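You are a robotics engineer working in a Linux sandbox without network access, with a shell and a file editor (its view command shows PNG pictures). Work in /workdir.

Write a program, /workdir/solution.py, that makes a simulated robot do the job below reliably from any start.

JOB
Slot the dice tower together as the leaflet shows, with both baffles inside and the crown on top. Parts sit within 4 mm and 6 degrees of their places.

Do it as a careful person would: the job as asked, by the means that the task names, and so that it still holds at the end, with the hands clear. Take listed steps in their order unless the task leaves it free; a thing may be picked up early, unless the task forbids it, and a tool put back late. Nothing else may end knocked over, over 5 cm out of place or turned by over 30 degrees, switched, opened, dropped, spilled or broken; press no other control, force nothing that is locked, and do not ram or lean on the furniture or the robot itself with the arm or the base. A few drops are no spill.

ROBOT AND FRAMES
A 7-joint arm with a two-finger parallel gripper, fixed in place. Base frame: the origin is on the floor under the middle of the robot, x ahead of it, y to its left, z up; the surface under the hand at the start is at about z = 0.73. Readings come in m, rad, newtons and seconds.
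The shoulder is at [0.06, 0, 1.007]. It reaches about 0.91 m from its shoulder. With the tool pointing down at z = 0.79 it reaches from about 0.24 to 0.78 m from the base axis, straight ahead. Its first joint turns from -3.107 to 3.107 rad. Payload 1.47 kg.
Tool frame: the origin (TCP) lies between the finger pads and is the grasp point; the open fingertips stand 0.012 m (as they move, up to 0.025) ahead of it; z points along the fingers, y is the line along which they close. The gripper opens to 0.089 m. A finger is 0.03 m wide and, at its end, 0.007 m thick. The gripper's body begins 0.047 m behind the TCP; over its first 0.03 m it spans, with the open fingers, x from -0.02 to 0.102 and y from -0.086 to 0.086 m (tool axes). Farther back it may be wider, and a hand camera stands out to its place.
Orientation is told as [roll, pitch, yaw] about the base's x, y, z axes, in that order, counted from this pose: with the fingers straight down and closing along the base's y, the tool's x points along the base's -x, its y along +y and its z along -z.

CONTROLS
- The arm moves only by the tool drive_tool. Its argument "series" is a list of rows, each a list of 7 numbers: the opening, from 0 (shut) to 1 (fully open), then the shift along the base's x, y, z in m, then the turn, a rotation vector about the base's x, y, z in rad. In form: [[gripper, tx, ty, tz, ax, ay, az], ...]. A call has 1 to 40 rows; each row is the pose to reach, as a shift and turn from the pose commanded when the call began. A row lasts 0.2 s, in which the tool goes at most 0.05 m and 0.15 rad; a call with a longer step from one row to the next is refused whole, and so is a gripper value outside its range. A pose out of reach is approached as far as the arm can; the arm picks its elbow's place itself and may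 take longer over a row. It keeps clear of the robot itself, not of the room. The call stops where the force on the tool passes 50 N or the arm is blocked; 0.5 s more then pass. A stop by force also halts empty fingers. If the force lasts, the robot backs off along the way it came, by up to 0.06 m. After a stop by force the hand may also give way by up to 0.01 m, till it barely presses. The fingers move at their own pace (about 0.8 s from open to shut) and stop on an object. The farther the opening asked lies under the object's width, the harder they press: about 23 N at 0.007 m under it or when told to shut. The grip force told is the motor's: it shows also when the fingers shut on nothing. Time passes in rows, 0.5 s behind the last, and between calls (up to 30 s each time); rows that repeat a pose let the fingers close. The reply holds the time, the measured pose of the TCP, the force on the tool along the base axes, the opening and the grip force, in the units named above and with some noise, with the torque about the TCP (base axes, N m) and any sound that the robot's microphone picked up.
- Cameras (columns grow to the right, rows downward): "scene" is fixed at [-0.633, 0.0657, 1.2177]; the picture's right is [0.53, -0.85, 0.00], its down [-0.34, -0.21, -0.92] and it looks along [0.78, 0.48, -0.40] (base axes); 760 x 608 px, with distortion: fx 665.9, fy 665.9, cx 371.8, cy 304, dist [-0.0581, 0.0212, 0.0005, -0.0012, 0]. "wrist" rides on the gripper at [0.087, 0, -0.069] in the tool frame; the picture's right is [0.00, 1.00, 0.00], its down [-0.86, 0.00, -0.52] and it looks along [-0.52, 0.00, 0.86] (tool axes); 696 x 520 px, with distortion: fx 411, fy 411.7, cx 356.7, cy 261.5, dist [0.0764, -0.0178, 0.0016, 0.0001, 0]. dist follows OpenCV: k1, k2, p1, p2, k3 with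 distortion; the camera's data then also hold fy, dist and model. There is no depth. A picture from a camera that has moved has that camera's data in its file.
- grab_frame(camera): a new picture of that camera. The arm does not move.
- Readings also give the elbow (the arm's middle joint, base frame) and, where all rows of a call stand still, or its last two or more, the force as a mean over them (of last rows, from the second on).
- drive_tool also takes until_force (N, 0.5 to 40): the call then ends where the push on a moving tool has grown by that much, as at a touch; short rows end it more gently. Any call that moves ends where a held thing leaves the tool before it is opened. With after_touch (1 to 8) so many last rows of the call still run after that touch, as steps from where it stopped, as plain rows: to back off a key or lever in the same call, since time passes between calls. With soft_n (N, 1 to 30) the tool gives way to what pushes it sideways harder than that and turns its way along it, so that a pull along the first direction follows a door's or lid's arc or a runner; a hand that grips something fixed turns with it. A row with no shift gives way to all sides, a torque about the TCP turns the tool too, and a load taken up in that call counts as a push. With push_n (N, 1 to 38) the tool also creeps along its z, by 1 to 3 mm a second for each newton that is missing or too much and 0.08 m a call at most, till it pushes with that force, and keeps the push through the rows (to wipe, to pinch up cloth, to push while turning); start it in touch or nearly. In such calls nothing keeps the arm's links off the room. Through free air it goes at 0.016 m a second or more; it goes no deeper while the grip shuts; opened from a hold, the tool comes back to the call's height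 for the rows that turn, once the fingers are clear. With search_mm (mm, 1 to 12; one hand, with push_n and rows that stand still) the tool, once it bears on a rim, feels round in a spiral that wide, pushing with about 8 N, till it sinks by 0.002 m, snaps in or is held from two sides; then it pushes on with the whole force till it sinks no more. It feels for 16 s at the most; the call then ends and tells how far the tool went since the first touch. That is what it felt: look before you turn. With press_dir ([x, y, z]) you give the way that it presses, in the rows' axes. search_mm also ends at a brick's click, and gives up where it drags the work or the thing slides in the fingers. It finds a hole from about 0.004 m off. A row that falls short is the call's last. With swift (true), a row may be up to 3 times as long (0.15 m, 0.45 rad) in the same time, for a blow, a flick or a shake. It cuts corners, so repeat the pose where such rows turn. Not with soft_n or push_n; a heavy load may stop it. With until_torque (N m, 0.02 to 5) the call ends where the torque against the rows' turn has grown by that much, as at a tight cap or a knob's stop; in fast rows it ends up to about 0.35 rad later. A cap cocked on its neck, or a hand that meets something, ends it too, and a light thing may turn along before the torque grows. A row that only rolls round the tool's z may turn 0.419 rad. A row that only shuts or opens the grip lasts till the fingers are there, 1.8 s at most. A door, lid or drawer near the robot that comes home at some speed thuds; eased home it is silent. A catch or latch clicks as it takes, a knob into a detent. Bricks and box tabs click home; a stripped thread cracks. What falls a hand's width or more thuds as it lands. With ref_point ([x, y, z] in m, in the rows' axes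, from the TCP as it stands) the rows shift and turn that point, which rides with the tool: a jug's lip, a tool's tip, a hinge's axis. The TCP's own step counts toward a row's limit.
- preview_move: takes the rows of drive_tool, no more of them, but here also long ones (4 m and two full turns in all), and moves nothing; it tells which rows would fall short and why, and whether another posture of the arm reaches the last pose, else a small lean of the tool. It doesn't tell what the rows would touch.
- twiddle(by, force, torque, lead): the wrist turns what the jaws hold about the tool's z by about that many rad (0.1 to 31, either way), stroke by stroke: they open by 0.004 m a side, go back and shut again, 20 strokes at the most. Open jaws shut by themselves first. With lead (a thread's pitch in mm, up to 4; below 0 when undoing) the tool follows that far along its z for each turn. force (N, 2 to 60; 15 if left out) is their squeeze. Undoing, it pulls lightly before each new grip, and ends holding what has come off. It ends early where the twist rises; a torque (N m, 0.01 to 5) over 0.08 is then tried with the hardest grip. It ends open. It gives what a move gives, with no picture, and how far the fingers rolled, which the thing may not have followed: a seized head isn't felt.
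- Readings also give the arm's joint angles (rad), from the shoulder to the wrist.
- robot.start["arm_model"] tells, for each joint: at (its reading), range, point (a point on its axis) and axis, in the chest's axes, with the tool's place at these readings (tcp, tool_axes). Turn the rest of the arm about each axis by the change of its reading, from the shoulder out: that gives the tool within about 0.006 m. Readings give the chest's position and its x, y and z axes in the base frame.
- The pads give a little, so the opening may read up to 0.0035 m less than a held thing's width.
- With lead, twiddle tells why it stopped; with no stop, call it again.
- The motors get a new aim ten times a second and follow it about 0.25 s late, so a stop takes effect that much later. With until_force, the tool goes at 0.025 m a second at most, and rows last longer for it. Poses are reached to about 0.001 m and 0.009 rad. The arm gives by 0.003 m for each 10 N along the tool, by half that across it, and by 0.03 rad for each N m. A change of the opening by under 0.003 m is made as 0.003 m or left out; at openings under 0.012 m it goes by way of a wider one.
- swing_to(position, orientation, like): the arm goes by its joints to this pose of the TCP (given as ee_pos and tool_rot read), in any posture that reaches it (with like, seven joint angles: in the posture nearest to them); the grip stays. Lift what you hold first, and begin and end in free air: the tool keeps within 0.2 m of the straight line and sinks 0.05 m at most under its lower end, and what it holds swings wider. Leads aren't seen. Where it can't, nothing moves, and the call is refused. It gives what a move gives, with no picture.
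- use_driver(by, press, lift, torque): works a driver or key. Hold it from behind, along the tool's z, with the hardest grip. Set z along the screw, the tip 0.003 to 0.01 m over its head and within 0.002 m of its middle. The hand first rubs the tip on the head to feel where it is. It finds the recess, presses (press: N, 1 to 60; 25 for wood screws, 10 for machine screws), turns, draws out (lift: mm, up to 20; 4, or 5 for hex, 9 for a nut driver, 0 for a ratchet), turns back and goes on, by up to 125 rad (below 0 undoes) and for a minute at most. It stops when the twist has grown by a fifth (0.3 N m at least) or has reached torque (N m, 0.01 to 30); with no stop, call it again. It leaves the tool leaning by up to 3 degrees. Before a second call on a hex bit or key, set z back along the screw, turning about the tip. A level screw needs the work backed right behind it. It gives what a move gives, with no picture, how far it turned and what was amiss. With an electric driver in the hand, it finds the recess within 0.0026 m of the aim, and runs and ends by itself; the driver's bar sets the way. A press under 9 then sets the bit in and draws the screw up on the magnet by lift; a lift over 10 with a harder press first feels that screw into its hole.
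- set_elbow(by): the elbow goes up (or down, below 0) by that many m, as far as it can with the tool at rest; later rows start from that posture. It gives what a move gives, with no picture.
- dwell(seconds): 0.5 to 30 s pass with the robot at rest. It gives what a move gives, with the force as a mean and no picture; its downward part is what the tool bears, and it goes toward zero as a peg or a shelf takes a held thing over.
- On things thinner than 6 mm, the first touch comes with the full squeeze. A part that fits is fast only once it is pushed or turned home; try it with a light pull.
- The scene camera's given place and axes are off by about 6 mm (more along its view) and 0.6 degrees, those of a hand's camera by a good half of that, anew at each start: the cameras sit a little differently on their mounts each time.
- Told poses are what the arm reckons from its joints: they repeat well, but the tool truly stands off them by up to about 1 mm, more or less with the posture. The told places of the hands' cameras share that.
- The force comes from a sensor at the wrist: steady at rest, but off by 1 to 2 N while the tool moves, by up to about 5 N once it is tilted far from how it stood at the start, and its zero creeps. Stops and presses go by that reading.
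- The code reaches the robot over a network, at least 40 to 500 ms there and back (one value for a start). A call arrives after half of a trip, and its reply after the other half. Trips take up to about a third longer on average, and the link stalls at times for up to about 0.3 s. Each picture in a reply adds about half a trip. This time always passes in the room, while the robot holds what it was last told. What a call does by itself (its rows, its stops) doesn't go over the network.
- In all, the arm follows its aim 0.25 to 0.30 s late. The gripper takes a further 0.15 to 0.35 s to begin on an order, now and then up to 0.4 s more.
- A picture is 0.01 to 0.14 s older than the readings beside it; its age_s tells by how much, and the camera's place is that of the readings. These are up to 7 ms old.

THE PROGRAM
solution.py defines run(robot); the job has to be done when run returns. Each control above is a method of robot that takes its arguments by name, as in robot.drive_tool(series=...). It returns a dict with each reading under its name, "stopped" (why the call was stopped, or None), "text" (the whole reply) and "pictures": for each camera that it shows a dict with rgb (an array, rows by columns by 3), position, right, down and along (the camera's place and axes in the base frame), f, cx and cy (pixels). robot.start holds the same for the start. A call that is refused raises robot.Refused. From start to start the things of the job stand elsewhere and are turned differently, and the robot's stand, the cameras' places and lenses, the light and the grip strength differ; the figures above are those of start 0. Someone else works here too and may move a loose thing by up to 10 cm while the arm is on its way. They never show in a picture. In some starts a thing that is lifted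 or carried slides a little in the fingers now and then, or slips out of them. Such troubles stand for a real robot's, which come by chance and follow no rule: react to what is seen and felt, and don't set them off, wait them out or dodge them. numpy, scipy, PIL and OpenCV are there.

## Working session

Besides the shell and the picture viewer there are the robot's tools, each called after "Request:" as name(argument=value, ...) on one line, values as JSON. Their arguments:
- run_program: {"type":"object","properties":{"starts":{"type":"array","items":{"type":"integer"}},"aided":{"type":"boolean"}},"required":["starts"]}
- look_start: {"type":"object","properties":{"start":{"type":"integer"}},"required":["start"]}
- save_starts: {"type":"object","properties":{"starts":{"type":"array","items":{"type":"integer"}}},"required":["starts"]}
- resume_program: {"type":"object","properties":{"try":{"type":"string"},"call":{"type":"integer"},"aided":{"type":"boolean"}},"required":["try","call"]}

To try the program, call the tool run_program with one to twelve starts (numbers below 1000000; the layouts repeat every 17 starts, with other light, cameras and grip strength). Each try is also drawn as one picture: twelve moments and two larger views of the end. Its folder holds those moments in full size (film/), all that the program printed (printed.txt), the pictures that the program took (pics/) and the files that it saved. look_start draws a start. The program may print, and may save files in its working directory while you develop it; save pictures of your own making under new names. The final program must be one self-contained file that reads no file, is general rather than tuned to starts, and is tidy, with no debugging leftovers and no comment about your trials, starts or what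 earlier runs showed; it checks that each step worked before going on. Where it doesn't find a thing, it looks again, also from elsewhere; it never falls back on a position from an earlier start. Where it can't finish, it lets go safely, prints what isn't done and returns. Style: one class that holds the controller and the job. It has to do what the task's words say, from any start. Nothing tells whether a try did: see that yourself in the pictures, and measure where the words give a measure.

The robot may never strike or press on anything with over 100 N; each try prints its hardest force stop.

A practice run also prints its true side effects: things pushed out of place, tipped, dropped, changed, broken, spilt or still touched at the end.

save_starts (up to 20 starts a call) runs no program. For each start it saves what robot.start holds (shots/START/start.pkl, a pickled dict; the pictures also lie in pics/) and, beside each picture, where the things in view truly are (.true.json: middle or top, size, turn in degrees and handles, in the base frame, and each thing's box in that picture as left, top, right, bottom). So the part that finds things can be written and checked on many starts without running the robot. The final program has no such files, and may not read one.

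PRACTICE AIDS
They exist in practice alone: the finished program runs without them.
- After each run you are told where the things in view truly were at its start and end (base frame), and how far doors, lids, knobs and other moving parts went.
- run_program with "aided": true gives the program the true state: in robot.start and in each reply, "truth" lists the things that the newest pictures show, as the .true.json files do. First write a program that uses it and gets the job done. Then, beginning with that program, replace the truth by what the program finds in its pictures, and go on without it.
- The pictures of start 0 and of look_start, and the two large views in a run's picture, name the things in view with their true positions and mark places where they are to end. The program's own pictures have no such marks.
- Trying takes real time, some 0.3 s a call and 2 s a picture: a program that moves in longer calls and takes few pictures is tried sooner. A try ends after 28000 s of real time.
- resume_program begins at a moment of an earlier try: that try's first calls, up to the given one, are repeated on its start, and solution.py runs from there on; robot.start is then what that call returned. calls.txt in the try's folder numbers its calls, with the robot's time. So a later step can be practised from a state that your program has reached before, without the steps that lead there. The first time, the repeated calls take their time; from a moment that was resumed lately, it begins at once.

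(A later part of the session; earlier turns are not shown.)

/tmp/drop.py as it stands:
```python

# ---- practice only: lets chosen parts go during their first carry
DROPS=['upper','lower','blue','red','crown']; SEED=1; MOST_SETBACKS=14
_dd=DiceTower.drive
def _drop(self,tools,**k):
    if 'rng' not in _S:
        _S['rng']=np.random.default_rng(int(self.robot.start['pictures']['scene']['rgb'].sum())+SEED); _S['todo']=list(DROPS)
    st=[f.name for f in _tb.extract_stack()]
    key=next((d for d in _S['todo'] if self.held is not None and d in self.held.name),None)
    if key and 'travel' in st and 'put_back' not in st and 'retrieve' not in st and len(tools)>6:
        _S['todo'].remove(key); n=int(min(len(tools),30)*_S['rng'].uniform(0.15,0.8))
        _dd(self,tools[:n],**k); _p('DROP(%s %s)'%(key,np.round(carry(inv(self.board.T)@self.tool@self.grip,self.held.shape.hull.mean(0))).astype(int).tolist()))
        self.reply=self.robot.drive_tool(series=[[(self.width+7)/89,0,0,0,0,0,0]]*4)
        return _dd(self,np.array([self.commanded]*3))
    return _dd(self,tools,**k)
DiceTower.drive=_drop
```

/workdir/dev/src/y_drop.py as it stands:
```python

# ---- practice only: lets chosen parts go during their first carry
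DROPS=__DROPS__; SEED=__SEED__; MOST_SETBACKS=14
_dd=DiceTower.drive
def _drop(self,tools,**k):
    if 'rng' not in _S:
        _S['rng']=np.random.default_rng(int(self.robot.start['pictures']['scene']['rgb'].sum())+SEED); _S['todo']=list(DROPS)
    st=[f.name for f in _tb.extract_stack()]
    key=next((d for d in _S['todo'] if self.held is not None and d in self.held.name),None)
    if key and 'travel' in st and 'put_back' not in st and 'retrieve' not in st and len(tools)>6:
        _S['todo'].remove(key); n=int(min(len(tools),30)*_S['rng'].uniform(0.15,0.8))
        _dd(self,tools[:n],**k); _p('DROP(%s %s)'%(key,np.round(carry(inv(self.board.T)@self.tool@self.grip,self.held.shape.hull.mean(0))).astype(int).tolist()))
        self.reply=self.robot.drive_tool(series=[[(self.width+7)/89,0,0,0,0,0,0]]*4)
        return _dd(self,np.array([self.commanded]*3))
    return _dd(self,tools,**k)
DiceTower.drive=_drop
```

```bash
cd /workdir/dev; ls; wc -l src/*.py; cat mk.sh mkd.sh; ls ../runs
```

```text
az.py
ba.py
br.py
cam.py
col.py
explore_base.py
fv.py
fw.py
ins.sh
lay.py
lg.sh
lv.py
mk.sh
mk2.sh
mk_masks.py
mkd.sh
ml.pkl
ml_new.py
ml_old.py
ml_prep.py
ml_res0.pkl
ml_res1.pkl
ml_show.py
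mock.py
mont.py
o1.py
off.py
p1.py
p2.py
pl.py
s1.py
s2.py
s3.py
s4.py
se.py
se2.py
shape.py
src
src_011
src_013
src_014
st.py
strips.py
sub.py
sv.py
t1.py
t2.py
t3.py
t4.py
t5.py
x1.py
x2.py
  227 src/a_geom.py
  305 src/b_vision.py
  121 src/c_arm.py
  753 src/d_job.py
   16 src/y_drop.py
  103 src/z_dev.py
 1525 total
#!/bin/bash
cd /workdir/dev/src
if [ "$1" = final ]; then cat a_geom.py b_vision.py c_arm.py d_job.py > /workdir/solution.py
else cat a_geom.py b_vision.py c_arm.py d_job.py z_dev.py $1 > /workdir/solution.py; fi
python3 -m py_compile /workdir/solution.py && rm -rf /workdir/__pycache__
#!/bin/bash
# mkd.sh "['upper',..]" SEED
cd /workdir/dev; sed "s/__DROPS__/$1/; s/__SEED__/$2/" src/y_drop.py > /tmp/drop.py; ./mk.sh /tmp/drop.py
002_start12
003_start7
004_start12
005_start11
006_start11
006_start3
006_start8
007_start16
008_start3
009_start3
010_start3
011_start3
012_start11
012_start3
013_start17
013_start18
013_start19
013_start20
013_start21
013_start22
013_start23
013_start24
014_start25
014_start26
014_start27
014_start28
014_start29
014_start30
014_start31
014_start32
014_start33
014_start34
014_start35
014_start36
015_start26
015_start27
015_start28
015_start31
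015_start32
015_start35
016_start25
016_start27
016_start29
016_start30
```

```bash
cd /workdir/dev; cat src/a_geom.py src/c_arm.py
```

```text
"""Slots the dice tower together: walls, baffles, end panels and crown, in the leaflet's order.

Lengths are in mm and angles in degrees; poses are 4 x 4 matrices in the robot's base frame.
Things are found by fitting their known shapes to the hand camera's pictures.
"""
import contextlib
import functools
import itertools
from types import SimpleNamespace

import cv2
import numpy as np
from numpy.linalg import inv, norm
from scipy.optimize import least_squares
from scipy.sparse.csgraph import dijkstra
from scipy.spatial.transform import Rotation

TABLE, FELT = 730.0, 739.0
SHOULDER = np.array([60.0, 0.0, 1007.0])
POST = (-105.0, 175.0)
DOWN = np.diag([-1.0, 1.0, -1.0])
UP = np.array([0.0, 0.0, 1.0])
MOST_SETBACKS = 10
SLOPE = 35.0
TOWER_X, WALL_Y, GROOVE_Z, WALL_HEIGHT = -55.0, 39.0, 12.0, 210.0
SLOT_ENDS = {-1: (-9.3, 134.1), 1: (9.3, 85.6)}
# Chroma as it differs from that of the racks, and the range of brightness as a share of theirs.
BIRCH, WALNUT, YELLOW = (0.07, 0.125, 0.36, 1.25), (0.10, 0.07, 0.03, 0.6), (0.09, 0.38, 0.15, 1.3)
BLUE, RED = (-0.19, -0.28, 0.1, 1.2), (0.39, 0.03, 0.1, 1.1)


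# ---------------------------------------------------------------- geometry

def pose(x=0.0, y=0.0, z=0.0, yaw=0.0, pitch=0.0, roll=0.0):
    T = np.eye(4)
    T[:3, :3] = Rotation.from_euler("ZYX", [yaw, pitch, roll], degrees=True).as_matrix()
    T[:3, 3] = x, y, z
    return T


def nudge(step):
    """The pose of a shift and a rotation vector."""
    T = pose(*step[:3])
    T[:3, :3] = Rotation.from_rotvec(step[3:], degrees=True).as_matrix()
    return T


def step_of(T):
    return np.r_[T[:3, 3], Rotation.from_matrix(T[:3, :3]).as_rotvec(degrees=True)]


def apart(A, B):
    """Distance and angle between two poses."""
    step = step_of(inv(A) @ B)
    return norm(step[:3]), norm(step[3:])


def carry(T, points):
    return points @ T[:3, :3].T + T[:3, 3]


def heading(vector):
    return np.degrees(np.arctan2(vector[1], vector[0]))


def wrap(angle):
    return (angle + 180.0) % 360.0 - 180.0


def cross2(a, b):
    return a[..., 0] * b[..., 1] - a[..., 1] * b[..., 0]


def prism(plane, outline, low, high):
    """An outline in the plane 'xy', 'xz' or 'yz', drawn out along the third axis."""
    axes = {"xy": [0, 1, 2], "xz": [0, 2, 1], "yz": [1, 2, 0]}[plane]
    return SimpleNamespace(axes=axes, outline=np.array(outline, float), low=low, high=high)


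def block(x0, x1, y0, y1, z0, z1):
    return prism("xy", [(x0, y0), (x1, y0), (x1, y1), (x0, y1)], z0, z1)


def mirrored(half):
    return list(half) + [(-u, v) for u, v in reversed(half)]


def corners(solid):
    """The corners of a prism's two faces."""
    faces = [np.c_[solid.outline, np.full(len(solid.outline), w)] for w in (solid.low, solid.high)]
    return np.array(faces)[..., np.argsort(solid.axes)]


def pierced(solid, starts, ends):
    """Which of the segments pass through the prism."""
    a, d = starts[:, solid.axes], (ends - starts)[:, solid.axes] + [1e-7, 2e-7, 3e-7]
    faces = (np.array([[solid.low], [solid.high]]) - a[:, 2]) / d[:, 2]
    enter, leave = faces.min(0).clip(0, None), faces.max(0).clip(None, 1)
    hits = enter < leave
    sides = np.roll(solid.outline, -1, 0) - solid.outline
    gap, d = solid.outline - a[hits, None, :2], d[hits, None, :2]
    skew = cross2(d, sides)
    along, on_side = cross2(gap, sides) / skew, cross2(gap, d) / skew
    ahead = (on_side >= 0) & (on_side < 1) & (along > enter[hits, None])
    hits[hits] = (ahead.sum(1) % 2 == 1) | (ahead & (along < leave[hits, None])).any(1)
    return hits


def inside(solids, points):
    return np.any([pierced(solid, points, points) for solid in solids], axis=0)


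def bounds(solid):
    points = corners(solid).reshape(-1, 3)
    return np.array([points.min(0), points.max(0)])


def skin(boxes, spacing=10.0):
    """Points all over the faces of the boxes."""
    points = []
    for low, high in boxes:
        axes = [np.linspace(a, b, int((b - a) / spacing) + 2) for a, b in zip(low, high)]
        grid = np.stack(np.meshgrid(*axes), -1).reshape(-1, 3)
        points.append(grid[((grid == low) | (grid == high)).any(1)])
    return np.vstack(points)


def filling(form, count):
    """Points strewn through the shape."""
    points = np.random.default_rng(0).uniform(*form.hull, (12 * count, 3))
    return points[inside(form.solids, points)][:count]


def shape(*solids):
    """A union of prisms, with points and directions along its real edges."""
    points, tangents = [], []
    for solid in solids:
        faces = corners(solid)
        starts = np.vstack([faces[0], faces[1], faces[0]])
        ends = np.vstack([*np.roll(faces, -1, 1), faces[1]])
        for a, b in zip(starts, ends):
            length = norm(b - a)
            if length > 4.5:
                count = int(np.clip(length / 3, 6, 30))
                points.append(a + np.outer((np.arange(count) + 1) / (count + 1), b - a))
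                tangents.append(np.tile((b - a) / length, (count, 1)))
    points, tangents = np.vstack(points), np.vstack(tangents)
    across = np.cross(tangents, [0.31, 0.57, 0.76])
    across *= 0.3 / norm(across, axis=1, keepdims=True)
    filled = sum(inside(solids, points + np.cos(a) * across + np.sin(a) * np.cross(tangents, across))
                 for a in np.arange(16) * np.pi / 8)
    real = (filled != 8) & (filled != 16)
    boxes = np.array([bounds(solid) for solid in solids])
    return SimpleNamespace(solids=solids, points=points[real], tangents=tangents[real], boxes=boxes,
                           hull=np.array([boxes[:, 0].min(0), boxes[:, 1].max(0)]))


# ---------------------------------------------------------------- the things of the job
# A plate's frame lies in the middle of its top edge, with y across its thickness and z up.

def wall_shape():
    def flank(side):
        x, z = abs(SLOT_ENDS[side][0]), SLOT_ENDS[side][1]
        slot = [(35.7, 19.3), (32.0, 18.2), (2.0, -2.9), (-2.0, 2.9), (29.0, 24.6), (35.7, 32.0)]
        top = [(45, 208.5), (43.5, 210), (40.5, 210), (38.5, 207), (38.5, 174), (31.5, 174),
               (31.5, 207), (29.5, 210)]
        outline = [(45, 0)] + [(x + u, z + v) for u, v in slot] + top
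        return [(side * u, v - WALL_HEIGHT) for u, v in outline]
    return shape(prism("xz", flank(1) + flank(-1)[::-1], -3, 3))


def panel_shape(height):
    return shape(block(-35.6, 35.6, -3, 3, -12, 0), block(-49, 49, -3, 3, -36, -12),
                 block(-35.6, 35.6, -3, 3, -height, -36))


def baffle_shape():
    half = [(49, 0), (49, -24), (35.6, -24), (35.6, -39), (32.6, -42)]
    return shape(prism("xz", mirrored(half), -3, 3))


def base_shape():
    grooved = [(56, 0), (56, 31), (44, 31), (42.3, 29), (42.3, 12), (35.7, 12), (35.7, 29), (34, 31)]
    return shape(block(-112, -101, -56, 56, 0, 31), prism("yz", mirrored(grooved), -101, -9),
                 block(-9, 2, -56, 56, 0, 31), prism("xz", [(-84, 31), (-84, 67), (-15, 31)], -32.5, 32.5),
                 block(2, 104, -48, 48, 0, 13), block(2, 104, -56, -48, 0, 35), block(2, 104, 48, 56, 0, 35),
                 block(104, 112, -56, 56, 0, 35))


def crown_shape():
    def side(end, corner):
        return mirrored([(end, 0), (end, 32), (corner, 32), (corner, 22), (9.7, 22), (9.7, 32)])
    return shape(prism("xz", side(52, 26.4), 43, 49), prism("xz", side(52, 26.4), -49, -43),
                 prism("yz", side(43, 29.3), 46, 52), prism("yz", side(43, 29.3), -52, -46))


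def board_shape():
    return shape(block(-300, 300, -180, 180, -9, 0), block(-275, -155, -155, 95, 0, 16),
                 block(155, 275, -155, 95, 0, 16))


def fingertip(opening):
    """How far the fingertips stand ahead of the tool's origin."""
    return 26 - 13 * (opening / 89) ** 2


def finger_solids(opening):
    pad, tip = opening / 2, fingertip(opening)
    links = ((16, pad, pad + 7, tip - 39, tip), (16, pad + 7, pad + 15, tip - 39, tip - 11),
             (16, pad + 2, pad + 21, -50, tip - 39), (8, pad + 21, pad + 31, -50, tip - 48),
             (8, pad + 31, 55 + pad * 0.7, -62, tip - 58))
    return [block(-x, x, *sorted((side * y0, side * y1)), z0, z1)
            for side in (-1, 1) for x, y0, y1, z0, z1 in links]


def hand_solids(opening):
    """The gripper with its camera, and the wrist behind it, in the tool's frame."""
    return finger_solids(opening) + [
        block(-29, 29, -54, 54, -85, -45), block(-35, 35, -53, 53, -150, -85),
        block(-58, -36, -18, 18, -122, -78), block(76, 112, -14, 14, -102, -63),
        block(36, 90, -6, 6, -135, -98), block(-42, 42, -42, 42, -290, -150)]



@functools.cache
def hand_points(opening):
    return skin([bounds(solid) for solid in hand_solids(opening)], 11)

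# ---------------------------------------------------------------- the arm's reach and ways

def told_tool(reply):
    T = pose(*np.multiply(reply["ee_pos"], 1e3))
    T[:3, :3] = Rotation.from_euler("xyz", reply["tool_rot"]).as_matrix() @ DOWN
    return T


def pointing_down(T):
    """The tool pose whose fingers run along the pose's -z, with the camera on its -x side."""
    return T @ pose(pitch=180)


def wrist_of(tools):
    """The middle of the wrist, from the shoulder."""
    return tools[..., :3, 3] - 246.8 * tools[..., :3, 2] - SHOULDER


def reach_margin(tools):
    """How far the tool poses are from a stretched arm, a folded arm, the last joint's stops and the post."""
    axis, wrist = tools[..., :3, 2], wrist_of(tools)
    along = (wrist * axis).sum(-1)
    outward = wrist - along[..., None] * axis
    twist = np.degrees(np.arctan2((tools[..., :3, 1] * outward).sum(-1), (tools[..., :3, 0] * outward).sum(-1)))
    return np.min([648.8 - np.hypot(along, norm(outward, axis=-1) - 76),
                   norm(wrist[..., :2], axis=-1) - 215, 4 * (172 - np.abs(twist)),
                   4 * (130 - np.degrees(np.arctan2(wrist[..., 1], wrist[..., 0])))], axis=0)


def coordinates(tool):
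    """Place, heading and lean of the tool; a straight line between two never overturns the wrist."""
    lean = np.cross(-UP, tool[:3, 2])
    lean *= np.degrees(np.arccos(np.clip(-tool[2, 2], -1, 1))) / (norm(lean) + 1e-12)
    camera = heading(Rotation.from_rotvec(-lean, degrees=True).apply(tool[:3, 0]))
    outward = heading(wrist_of(tool))
    return np.r_[tool[:3, 3], outward + wrap(camera - outward), lean[:2]]


def tools_at(places):
    """The inverse of coordinates, for many."""
    zero = np.zeros(len(places))
    turn = Rotation.from_rotvec(np.c_[places[:, 4:], zero], degrees=True) * Rotation.from_rotvec(
        np.c_[zero, zero, places[:, 3] - 180], degrees=True)
    tools = np.tile(np.eye(4), (len(places), 1, 1))
    tools[:, :3, :3], tools[:, :3, 3] = turn.as_matrix() @ DOWN, places[:, :3]
    return tools


def between(a, b, shift, turn, eased=False):
    """Tool poses from coordinates a (left out) to b, in steps of at most shift and turn."""
    steps = max(norm(b[:3] - a[:3]) / shift, (abs(b[3] - a[3]) + norm(b[4:] - a[4:])) / turn)
    count = int(steps * 1.5 + 2 if eased else steps + 1)
    share = np.arange(1, count + 1) / count
    return tools_at(a + np.outer(share * share * (3 - 2 * share) if eased else share, b - a))


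def box_distance(points, box):
    excess = np.maximum(box[0] - points, points - box[1])
    return norm(excess.clip(0), axis=-1) + excess.max(-1).clip(None, 0)


def clearance(tools, points, obstacles, limit=40.0):
    """For each tool pose, how near the points that ride with it come to the table or the obstacles."""
    world = (points @ tools[:, :3, :3].transpose(0, 2, 1) + tools[:, None, :3, 3]).astype(np.float32)
    nearest = np.minimum(world[..., 2].min(1) - TABLE, limit)
    for form, T in obstacles:
        hull = carry(T, np.array(list(itertools.product(*form.hull.T))))
        near = ((world > hull.min(0) - limit) & (world < hull.max(0) + limit)).all(-1)
        if near.any():
            local = carry(inv(T), world[near])
            distance = np.min([box_distance(local, box) for box in form.boxes], axis=0)
            np.minimum.at(nearest, np.nonzero(near)[0], distance)
    return nearest


def find_way(start, goal, points, obstacles, margin, seed=0):
    """Corners of a short way that stays in reach and keeps the margin, or None."""
    random = np.random.default_rng(seed)
    ends = np.array([coordinates(start), coordinates(goal)])
    end_tools = np.array([start, goal])
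    end_room = clearance(end_tools, points, obstacles) - 1.5
    least_reach = min(8.0, reach_margin(end_tools).min() - 2)
    nodes = list(ends)
    for end, tool in zip(ends, end_tools):
        for way in (UP, -tool[:3, 2]):
            nodes += [end + np.r_[way * distance, 0, 0, 0] for distance in (25, 60, 110, 170, 240)]
        for _ in range(40):
            nodes.append(end + np.r_[random.normal(0, 70, 2), random.uniform(0, 50), 0, 0, 0])
    for _ in range(200):
        along, turned = np.clip(random.uniform(-0.2, 1.2, 2), 0, 1)
        node = ends[0] + (ends[1] - ends[0]) * np.repeat([along, turned], 3)
        nodes.append(node + np.r_[random.normal(0, 60, 2), random.uniform(0, 220), 0, 0, 0])
    nodes = np.array(nodes)

    def free(tools):
        from_ends = norm(tools[:, None, :3, 3] - ends[:, :3], axis=2)
        needed = np.minimum(margin, (end_room + 0.2 * (from_ends - 25).clip(0)).min(1))
        return (reach_margin(tools) > least_reach) & (clearance(tools, points, obstacles) > needed)

    if free(between(*ends, 10, 4)).all():
        return ends
    nodes = np.vstack([ends, nodes[2:][free(tools_at(nodes[2:]))]])
    cost = norm((nodes[:, None] - nodes) * [1, 1, 1, 1.5, 3, 3], axis=2) + 40
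    checked = set()
    for _ in range(400):
        previous = dijkstra(cost, indices=1, return_predecessors=True)[1]
        route = [0]
        while route[-1] > 1 or len(route) == 1:
            route.append(previous[route[-1]])
        if route[-1] < 0:
            return None
        for i, j in zip(route, route[1:]):
            if (i, j) not in checked and not free(between(nodes[i], nodes[j], 10, 4)).all():
                cost[i, j] = cost[j, i] = 0
                break
            checked.add((i, j))
        else:
            return nodes[route]
    return None
```

```bash
cd /workdir/dev; cat src/b_vision.py
```

```text
# ---------------------------------------------------------------- vision

def make_view(picture):
    """A picture with its lens and its camera's pose as the robot tells it."""
    told = pose(*np.multiply(picture["position"], 1e3))
    left, _, right = np.linalg.svd(np.array([picture[axis] for axis in ("right", "down", "along")]).T)
    told[:3, :3] = left @ right
    rgb = np.ascontiguousarray(picture["rgb"][..., :3], np.uint8)
    lens = np.array([[picture["f"], 0, picture["cx"]], [0, picture.get("fy", picture["f"]), picture["cy"]],
                     [0, 0, 1]])
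    return SimpleNamespace(rgb=rgb, tones=cv2.GaussianBlur(16 * np.sqrt(rgb, dtype=np.float32), None, 0.6),
                           lens=lens, dist=np.array(picture.get("dist", np.zeros(5)), float),
                           told=told, T=told, tool=None, riders=[])


def project(view, points):
    """The points' pixels, far off the picture for those that the camera doesn't face."""
    local = carry(inv(view.T), points)
    depth = np.maximum(local[..., 2], 1e-3)
    x, y = local[..., 0] / depth, local[..., 1] / depth
    k1, k2, p1, p2, k3 = view.dist
    r2 = np.minimum(x * x + y * y, 2.0)
    gain = 1 + r2 * (k1 + r2 * (k2 + r2 * k3))
    bent = np.stack([x * gain + 2 * p1 * x * y + p2 * (r2 + 2 * x * x),
                     y * gain + 2 * p2 * x * y + p1 * (r2 + 2 * y * y)], -1)
    return np.where(r2[..., None] < 2.0, bent * np.diag(view.lens)[:2] + view.lens[:2, 2], -1e4)


def sights(view, pixels):
    """Unit rays through the pixels, in the camera's frame."""
    flat = cv2.undistortPoints(np.asarray(pixels, float).reshape(-1, 1, 2), view.lens, view.dist)
    rays = np.c_[flat.reshape(-1, 2), np.ones(len(flat))]
    return rays / norm(rays, axis=1, keepdims=True)


def visible(view, points, others=(), border=5):
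    """Which points show in the picture, behind neither the hand nor any of the (shape, pose) pairs."""
    pixels = project(view, points)
    seen = (pixels > border).all(1) & (pixels < np.array(view.rgb.shape[1::-1]) - border).all(1)
    eye = view.T[:3, 3]
    points = points + 0.4 * (eye - points) / norm(eye - points, axis=1, keepdims=True)
    for form, T in [*others, *view.riders]:
        to_local = inv(T)
        starts, end = carry(to_local, points[seen]), carry(to_local, eye)
        seen[seen] = ~np.any([pierced(solid, starts, end) for solid in form.solids], axis=0)
    return seen


def sample(image, pixels):
    pixels = pixels.astype(np.float32)
    return cv2.remap(image, pixels[..., 0], pixels[..., 1], cv2.INTER_LINEAR,
                     borderMode=cv2.BORDER_REPLICATE)


def chroma(rgb):
    """Red over green, and green over blue, whatever the brightness."""
    red, green, blue = np.moveaxis(rgb.astype(np.float32), -1, 0)
    return (red - green) / (red + green + 8), (green - blue) / (green + blue + 8)


def edge_profiles(view, points, tangents, frame, span):
    """Edge strength across each model edge, in half pixels, and how steps of the frame shift the edge."""
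    pixels = project(view, points)
    along = project(view, points + 0.1 * tangents) - pixels
    along /= norm(along, axis=1, keepdims=True) + 1e-12
    across = along[:, ::-1] * [-1, 1]
    line = pixels[:, None] + np.arange(-span - 0.5, span + 0.6, 0.5)[:, None] * across[:, None]
    tones = sum(sample(view.tones, line + shift * along[:, None]) for shift in (-2, -1, 0, 1, 2)) / 5
    strength = norm(tones[:, 2:] - tones[:, :-2], axis=2)
    moved = [project(view, carry(frame @ nudge(0.01 * step) @ inv(frame), points)) for step in np.eye(6)]
    return strength, np.stack([((m - pixels) * across).sum(1) * 100 for m in moved], 1)


def nearest_edges(strength, expected, span):
    """Where each profile has its best peak near the expected offset, and whether it has one."""
    offsets = np.arange(1, strength.shape[1] - 1) / 2 - span
    before, middle, after = strength[:, :-2], strength[:, 1:-1], strength[:, 2:]
    peaks = (middle >= before) & (middle > after) & (middle > 2.0)
    merit = peaks * np.sqrt(middle) * np.exp(-0.5 * ((offsets - expected[:, None]) / 1.2) ** 2)
    best = np.arange(len(merit)), merit.argmax(1)
    bend = np.minimum(before[best] - 2 * middle[best] + after[best], -1e-6)
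    return offsets[best[1]] + 0.25 * (before[best] - after[best]) / bend, middle[best] * (merit[best] > 0.05)


def search_step(strength, slopes, spread, span):
    """The step, within about twice the spread, that lays most model edges on picture edges."""
    random = np.random.default_rng(0)
    keep = random.permutation(len(slopes))[:500]
    merit, slopes = strength[keep] / (strength[keep] + 8), slopes[keep]
    merit[:, [0, -1]] = merit.mean()
    best = np.zeros((1, 6))
    for scale in (1.0, 0.4, 0.15, 0.06):
        steps = np.vstack([best, best[random.integers(len(best), size=2500)]
                           + random.normal(size=(2500, 6)) * spread * scale])
        columns = np.rint(2 * (steps @ slopes.T + span)).astype(int).clip(0, merit.shape[1] - 1)
        scores = merit[np.arange(len(merit)), columns].mean(1)
        scores -= 0.002 * ((steps / (spread + 1e-9)) ** 2).sum(1)
        best = steps[np.argsort(-scores)[:12]]
    return best[0]


def fit(parts, frame, views, spread, others=(), rounds=3):
    """Moves the (shape, pose) parts as one until their edges lie on those of the pictures.

    The spread tells how far they may be off, along and about the frame's axes. Returns the motion,
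    the share of visible edge points that found an edge, and the number of visible points.
    """
    spread = np.array(spread, float)
    motion, total, share, count = np.eye(4), np.zeros(6), 0.0, 0
    for round_ in range(rounds):
        placed = [(form, motion @ T) for form, T in parts]
        points = np.vstack([carry(T, form.points) for form, T in placed])
        tangents = np.vstack([form.tangents @ T[:3, :3].T for form, T in placed])
        span = 40 if round_ == 0 else 6
        data = []
        for view in views:
            rays = points - view.T[:3, 3]
            seen = visible(view, points, [*placed, *others])
            seen &= norm(np.cross(rays, tangents), axis=1) > 0.1 * norm(rays, axis=1)
            if seen.any():
                data.append(edge_profiles(view, points[seen], tangents[seen], motion @ frame, span))
        count = sum(len(slopes) for _, slopes in data)
        if count < 12:
            return SimpleNamespace(motion=np.eye(4), share=0.0, count=count)
        strength, slopes = (np.vstack(column) for column in zip(*data))
        step = search_step(strength, slopes, spread, span) if round_ == 0 else np.zeros(6)
        stiffness = np.diag(2.0 / (spread + 1e-4) ** 2)
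        for _ in range(6):
            found, height = nearest_edges(strength, slopes @ step, span)
            weight = height / (height + 6) / (1 + ((found - slopes @ step) / 0.6) ** 2) ** 2
            step = np.linalg.solve(slopes.T * weight @ slopes + stiffness,
                                   slopes.T * weight @ found - stiffness @ total)
        share = np.mean((np.abs(found - slopes @ step) < 0.8) & (height > 3))
        total += step
        motion = motion @ frame @ nudge(step) @ inv(frame)
    return SimpleNamespace(motion=motion, share=share, count=count)


def hand_eye(views):
    """The camera's true pose in its told frame, from features that several views share."""
    sift, features, pairs = cv2.SIFT_create(2500, contrastThreshold=0.01), [], []
    for view in views:
        keys, marks = sift.detectAndCompute(cv2.cvtColor(view.rgb, cv2.COLOR_RGB2GRAY), None)
        features.append((sights(view, np.array([key.pt for key in keys]) - 0.25), marks))
    for i, j in itertools.combinations(range(len(views)), 2):
        matches = cv2.BFMatcher().knnMatch(features[i][1], features[j][1], k=2)
        good = [(a.queryIdx, a.trainIdx) for a, b in matches if a.distance < 0.75 * b.distance]
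        if len(good) >= 8 and apart(views[i].told, views[j].told)[0] > 30:
            first, second = np.array(good).T
            pairs.append([views[i].told, views[j].told, features[i][0][first], features[j][0][second]])

    def meeting(step, told_a, told_b, rays_a, rays_b):
        A, B = told_a @ nudge(step), told_b @ nudge(step)
        a, b, baseline = rays_a @ A[:3, :3].T, rays_b @ B[:3, :3].T, B[:3, 3] - A[:3, 3]
        normal = np.cross(a, b)
        size = norm(normal, axis=1)
        far_a, far_b = ((np.cross(baseline, ray) * normal).sum(1) / size ** 2 for ray in (b, a))
        miss = normal @ baseline / size / (np.abs(far_a) + np.abs(far_b)) * 2 * views[0].lens[0, 0]
        return miss, A[2, 3] + far_a * a[:, 2]

    def misses(step):
        return np.concatenate([meeting(step, *pair)[0] for pair in pairs] + [step / [9, 9, 9, 1, 1, 1]])

    step = np.zeros(6)
    for limit in (25, 6, 2.5):
        for pair in pairs:
            miss, height = meeting(step, *pair)
            keep = (np.abs(miss) < limit) & (np.abs(height - TABLE - 100) < 140)
            pair[2:] = pair[2][keep], pair[3][keep]
        step = least_squares(misses, step, loss="soft_l1", f_scale=0.5).x
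    return nudge(step)


def top_view(views, centre, reach, cell, paint, others=()):
    """The mean of paint(rgb) over the views, on a level grid about the centre; 0 where none sees."""
    axis = np.arange(-reach, reach + 1, cell)
    grid = np.stack([*np.meshgrid(axis, axis), np.zeros((len(axis),) * 2)], -1) + centre
    total, count = 0.0, 1e-3
    for view in views:
        seen = visible(view, grid.reshape(-1, 3), others).reshape(grid.shape[:2])
        colours = sample(cv2.GaussianBlur(view.rgb, None, 1.5), project(view, grid))
        total, count = total + paint(colours) * seen, count + seen
    return (total / count).astype(np.float32), grid


def distinct(scored, count):
    """The best of the (score, pose) pairs that differ from one another."""
    chosen = []
    for score, T in sorted(scored, key=lambda pair: -pair[0]):
        if all(np.hypot(*apart(T, other)) > 15 for _, other in chosen):
            chosen.append((score, T))
    return chosen[:count]


def best_places(image, grid, pattern, size, yaws, count):
    """Level poses at which pattern(x, y) best matches the top view, the best first."""
    cell = grid[0, 1, 0] - grid[0, 0, 0]
    x, y = np.meshgrid(*[np.arange(-(size // cell), size // cell + 1) * cell] * 2)
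    places = []
    for yaw in yaws:
        c, s = np.cos(np.radians(yaw)), np.sin(np.radians(yaw))
        stamp = pattern(c * x + s * y, c * y - s * x).astype(np.float32)
        scores = cv2.filter2D(image, -1, stamp / np.abs(stamp).sum(), borderType=cv2.BORDER_CONSTANT)
        at = np.unravel_index(scores.argmax(), scores.shape)
        places.append((float(scores[at]), pose(*grid[at], yaw)))
    return distinct(places, count)


def greenness(rgb):
    red, yellow = chroma(rgb)
    return np.clip((yellow - red - 0.07) / 0.04, -1, 1) * (np.abs(red + yellow) < 0.3) * (rgb.max(-1) > 20)


def rectangle(x, y, half_x, half_y):
    return (np.abs(x) < half_x) & (np.abs(y) < half_y)


def contrast(plus, minus):
    return plus / plus.sum() - minus / minus.sum()


def board_pattern(x, y):
    felt = rectangle(x, y, 300, 180) & ~rectangle(np.abs(x) - 215, y + 30, 60, 125)
    return contrast(felt, rectangle(x, y, 330, 210) & ~felt)


def base_pattern(x, y):
    wood = rectangle(x, y, 112, 56) & ~rectangle(x - 53, y, 51, 48)
    return contrast(wood, rectangle(x, y, 128, 72) & ~wood)


def crown_pattern(x, y):
    wood = rectangle(x, y, 53, 50) & ~rectangle(x, y, 45, 42)
    return contrast(wood, rectangle(x, y, 68, 65) & ~rectangle(x, y, 58, 55) | rectangle(x, y, 36, 33))



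def likeness(rgb, colour, rack):
    """From -1 to 1: how well the pixels match a colour, which is given as it differs from the racks'."""
    red, yellow, dimmest, brightest = colour
    off = np.subtract(chroma(rgb), np.add(chroma(rack), [red, yellow]).reshape(2, 1, 1))
    light = rgb.sum(-1) / rack.sum()
    match = 3 - 2 * np.hypot(*off) / (0.035 + 0.3 * np.hypot(red, yellow))
    return np.min([match, 12 * (light - dimmest), 12 * (brightest - light)], axis=0).clip(-1, 1)


def silhouette(view, things):
    """The pixels that the (shape, pose) pairs cover."""
    mask = np.zeros(view.rgb.shape[:2], np.uint8)
    for form, T in things:
        for solid in form.solids:
            pixels = project(view, carry(T, skin([bounds(solid)], 30)))
            pixels = pixels[pixels[:, 0] > -1e4]
            if len(pixels):
                cv2.fillConvexPoly(mask, cv2.convexHull(pixels.round().astype(np.int32)), 1)
    return mask > 0


def likely_poses(form, views, masks, board, count):
    """Poses on and about the board, at any tilt, in which the shape fills out what the masks show.

    A mask is positive where a view shows the thing, negative where it doesn't, and 0 where it can't tell.
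    """
    low, cell, size = np.array([-440.0, -320.0, -12.0]), 4.0, np.array([220, 160, 68])
    cells = np.moveaxis(np.indices(size), 0, -1).reshape(size[0], -1, 3) * cell + low
    total, weight = 0.0, 1.0
    for view, mask in zip(views, masks):
        value = sample(np.pad(mask.astype(np.float32), 1), project(view, carry(board, cells)) + 1)
        total, weight = total + value, weight + np.abs(value)
    volume = np.pad((total / weight).reshape(size), 1, constant_values=-1)
    middle = form.hull.mean(0)
    body = filling(form, 120) - middle
    rim = (filling(form, 600) - middle) * np.where(np.ptp(form.hull, axis=0) > 10, 1.25, 1)
    points = np.vstack([body, rim[~inside(form.solids, rim + middle)][:80]])

    def remoteness(centres):
        return norm((np.abs(centres[..., :2]) - [280, 160]).clip(0), axis=-1) / 400

    def merit(centres, turns):
        at = (points @ turns.as_matrix().transpose(0, 2, 1) + centres[:, None] - low) / cell + 1
        values = volume[tuple(np.moveaxis(np.rint(at).clip(0, size + 1).astype(int), -1, 0))]
        return values[:, :len(body)].mean(1) - 0.5 * values[:, len(body):].mean(1) - remoteness(centres)

    random = np.random.default_rng(0)
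    odds = (total / weight - remoteness(cells)).clip(0.01).ravel() ** 5
    centres = cells.reshape(-1, 3)[random.choice(len(odds), 3000, p=odds / odds.sum())]
    angles = random.uniform(0, 360, centres.shape)
    turns = Rotation.from_euler("ZYX", angles - angles % [1, 90, 90], degrees=True)
    flips = Rotation.from_rotvec([[0, 0, 0], [180, 0, 0], [0, 180, 0], [0, 0, 180], [0, 0, 90]], degrees=True)
    merits = merit(centres, turns)
    for keep, rounds, scale in ((1500, 15, 14), (500, 30, 7), (150, 60, 3), (80, 80, 1.2)):
        best = np.argsort(-merits)[:keep]
        centres, turns, merits = centres[best], turns[best], merits[best]
        for _ in range(rounds):
            steps = random.normal(0, scale, (keep, 6)) * (random.random((keep, 6)) < 0.6)
            moved = centres + steps[:, :3]
            turned = (turns * flips[random.choice(5, keep, p=[0.84, 0.04, 0.04, 0.04, 0.04])]
                      * Rotation.from_rotvec(steps[:, 3:], degrees=True))
            new = merit(moved, turned)
            better = new > merits
            centres[better], turns[better], merits[better] = moved[better], turned[better], new[better]
    poses = [board @ nudge(np.r_[centre, turn.as_rotvec(degrees=True)]) @ pose(*-middle)
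             for centre, turn in zip(centres, turns)]
    return distinct(zip(merits, poses), count)
```

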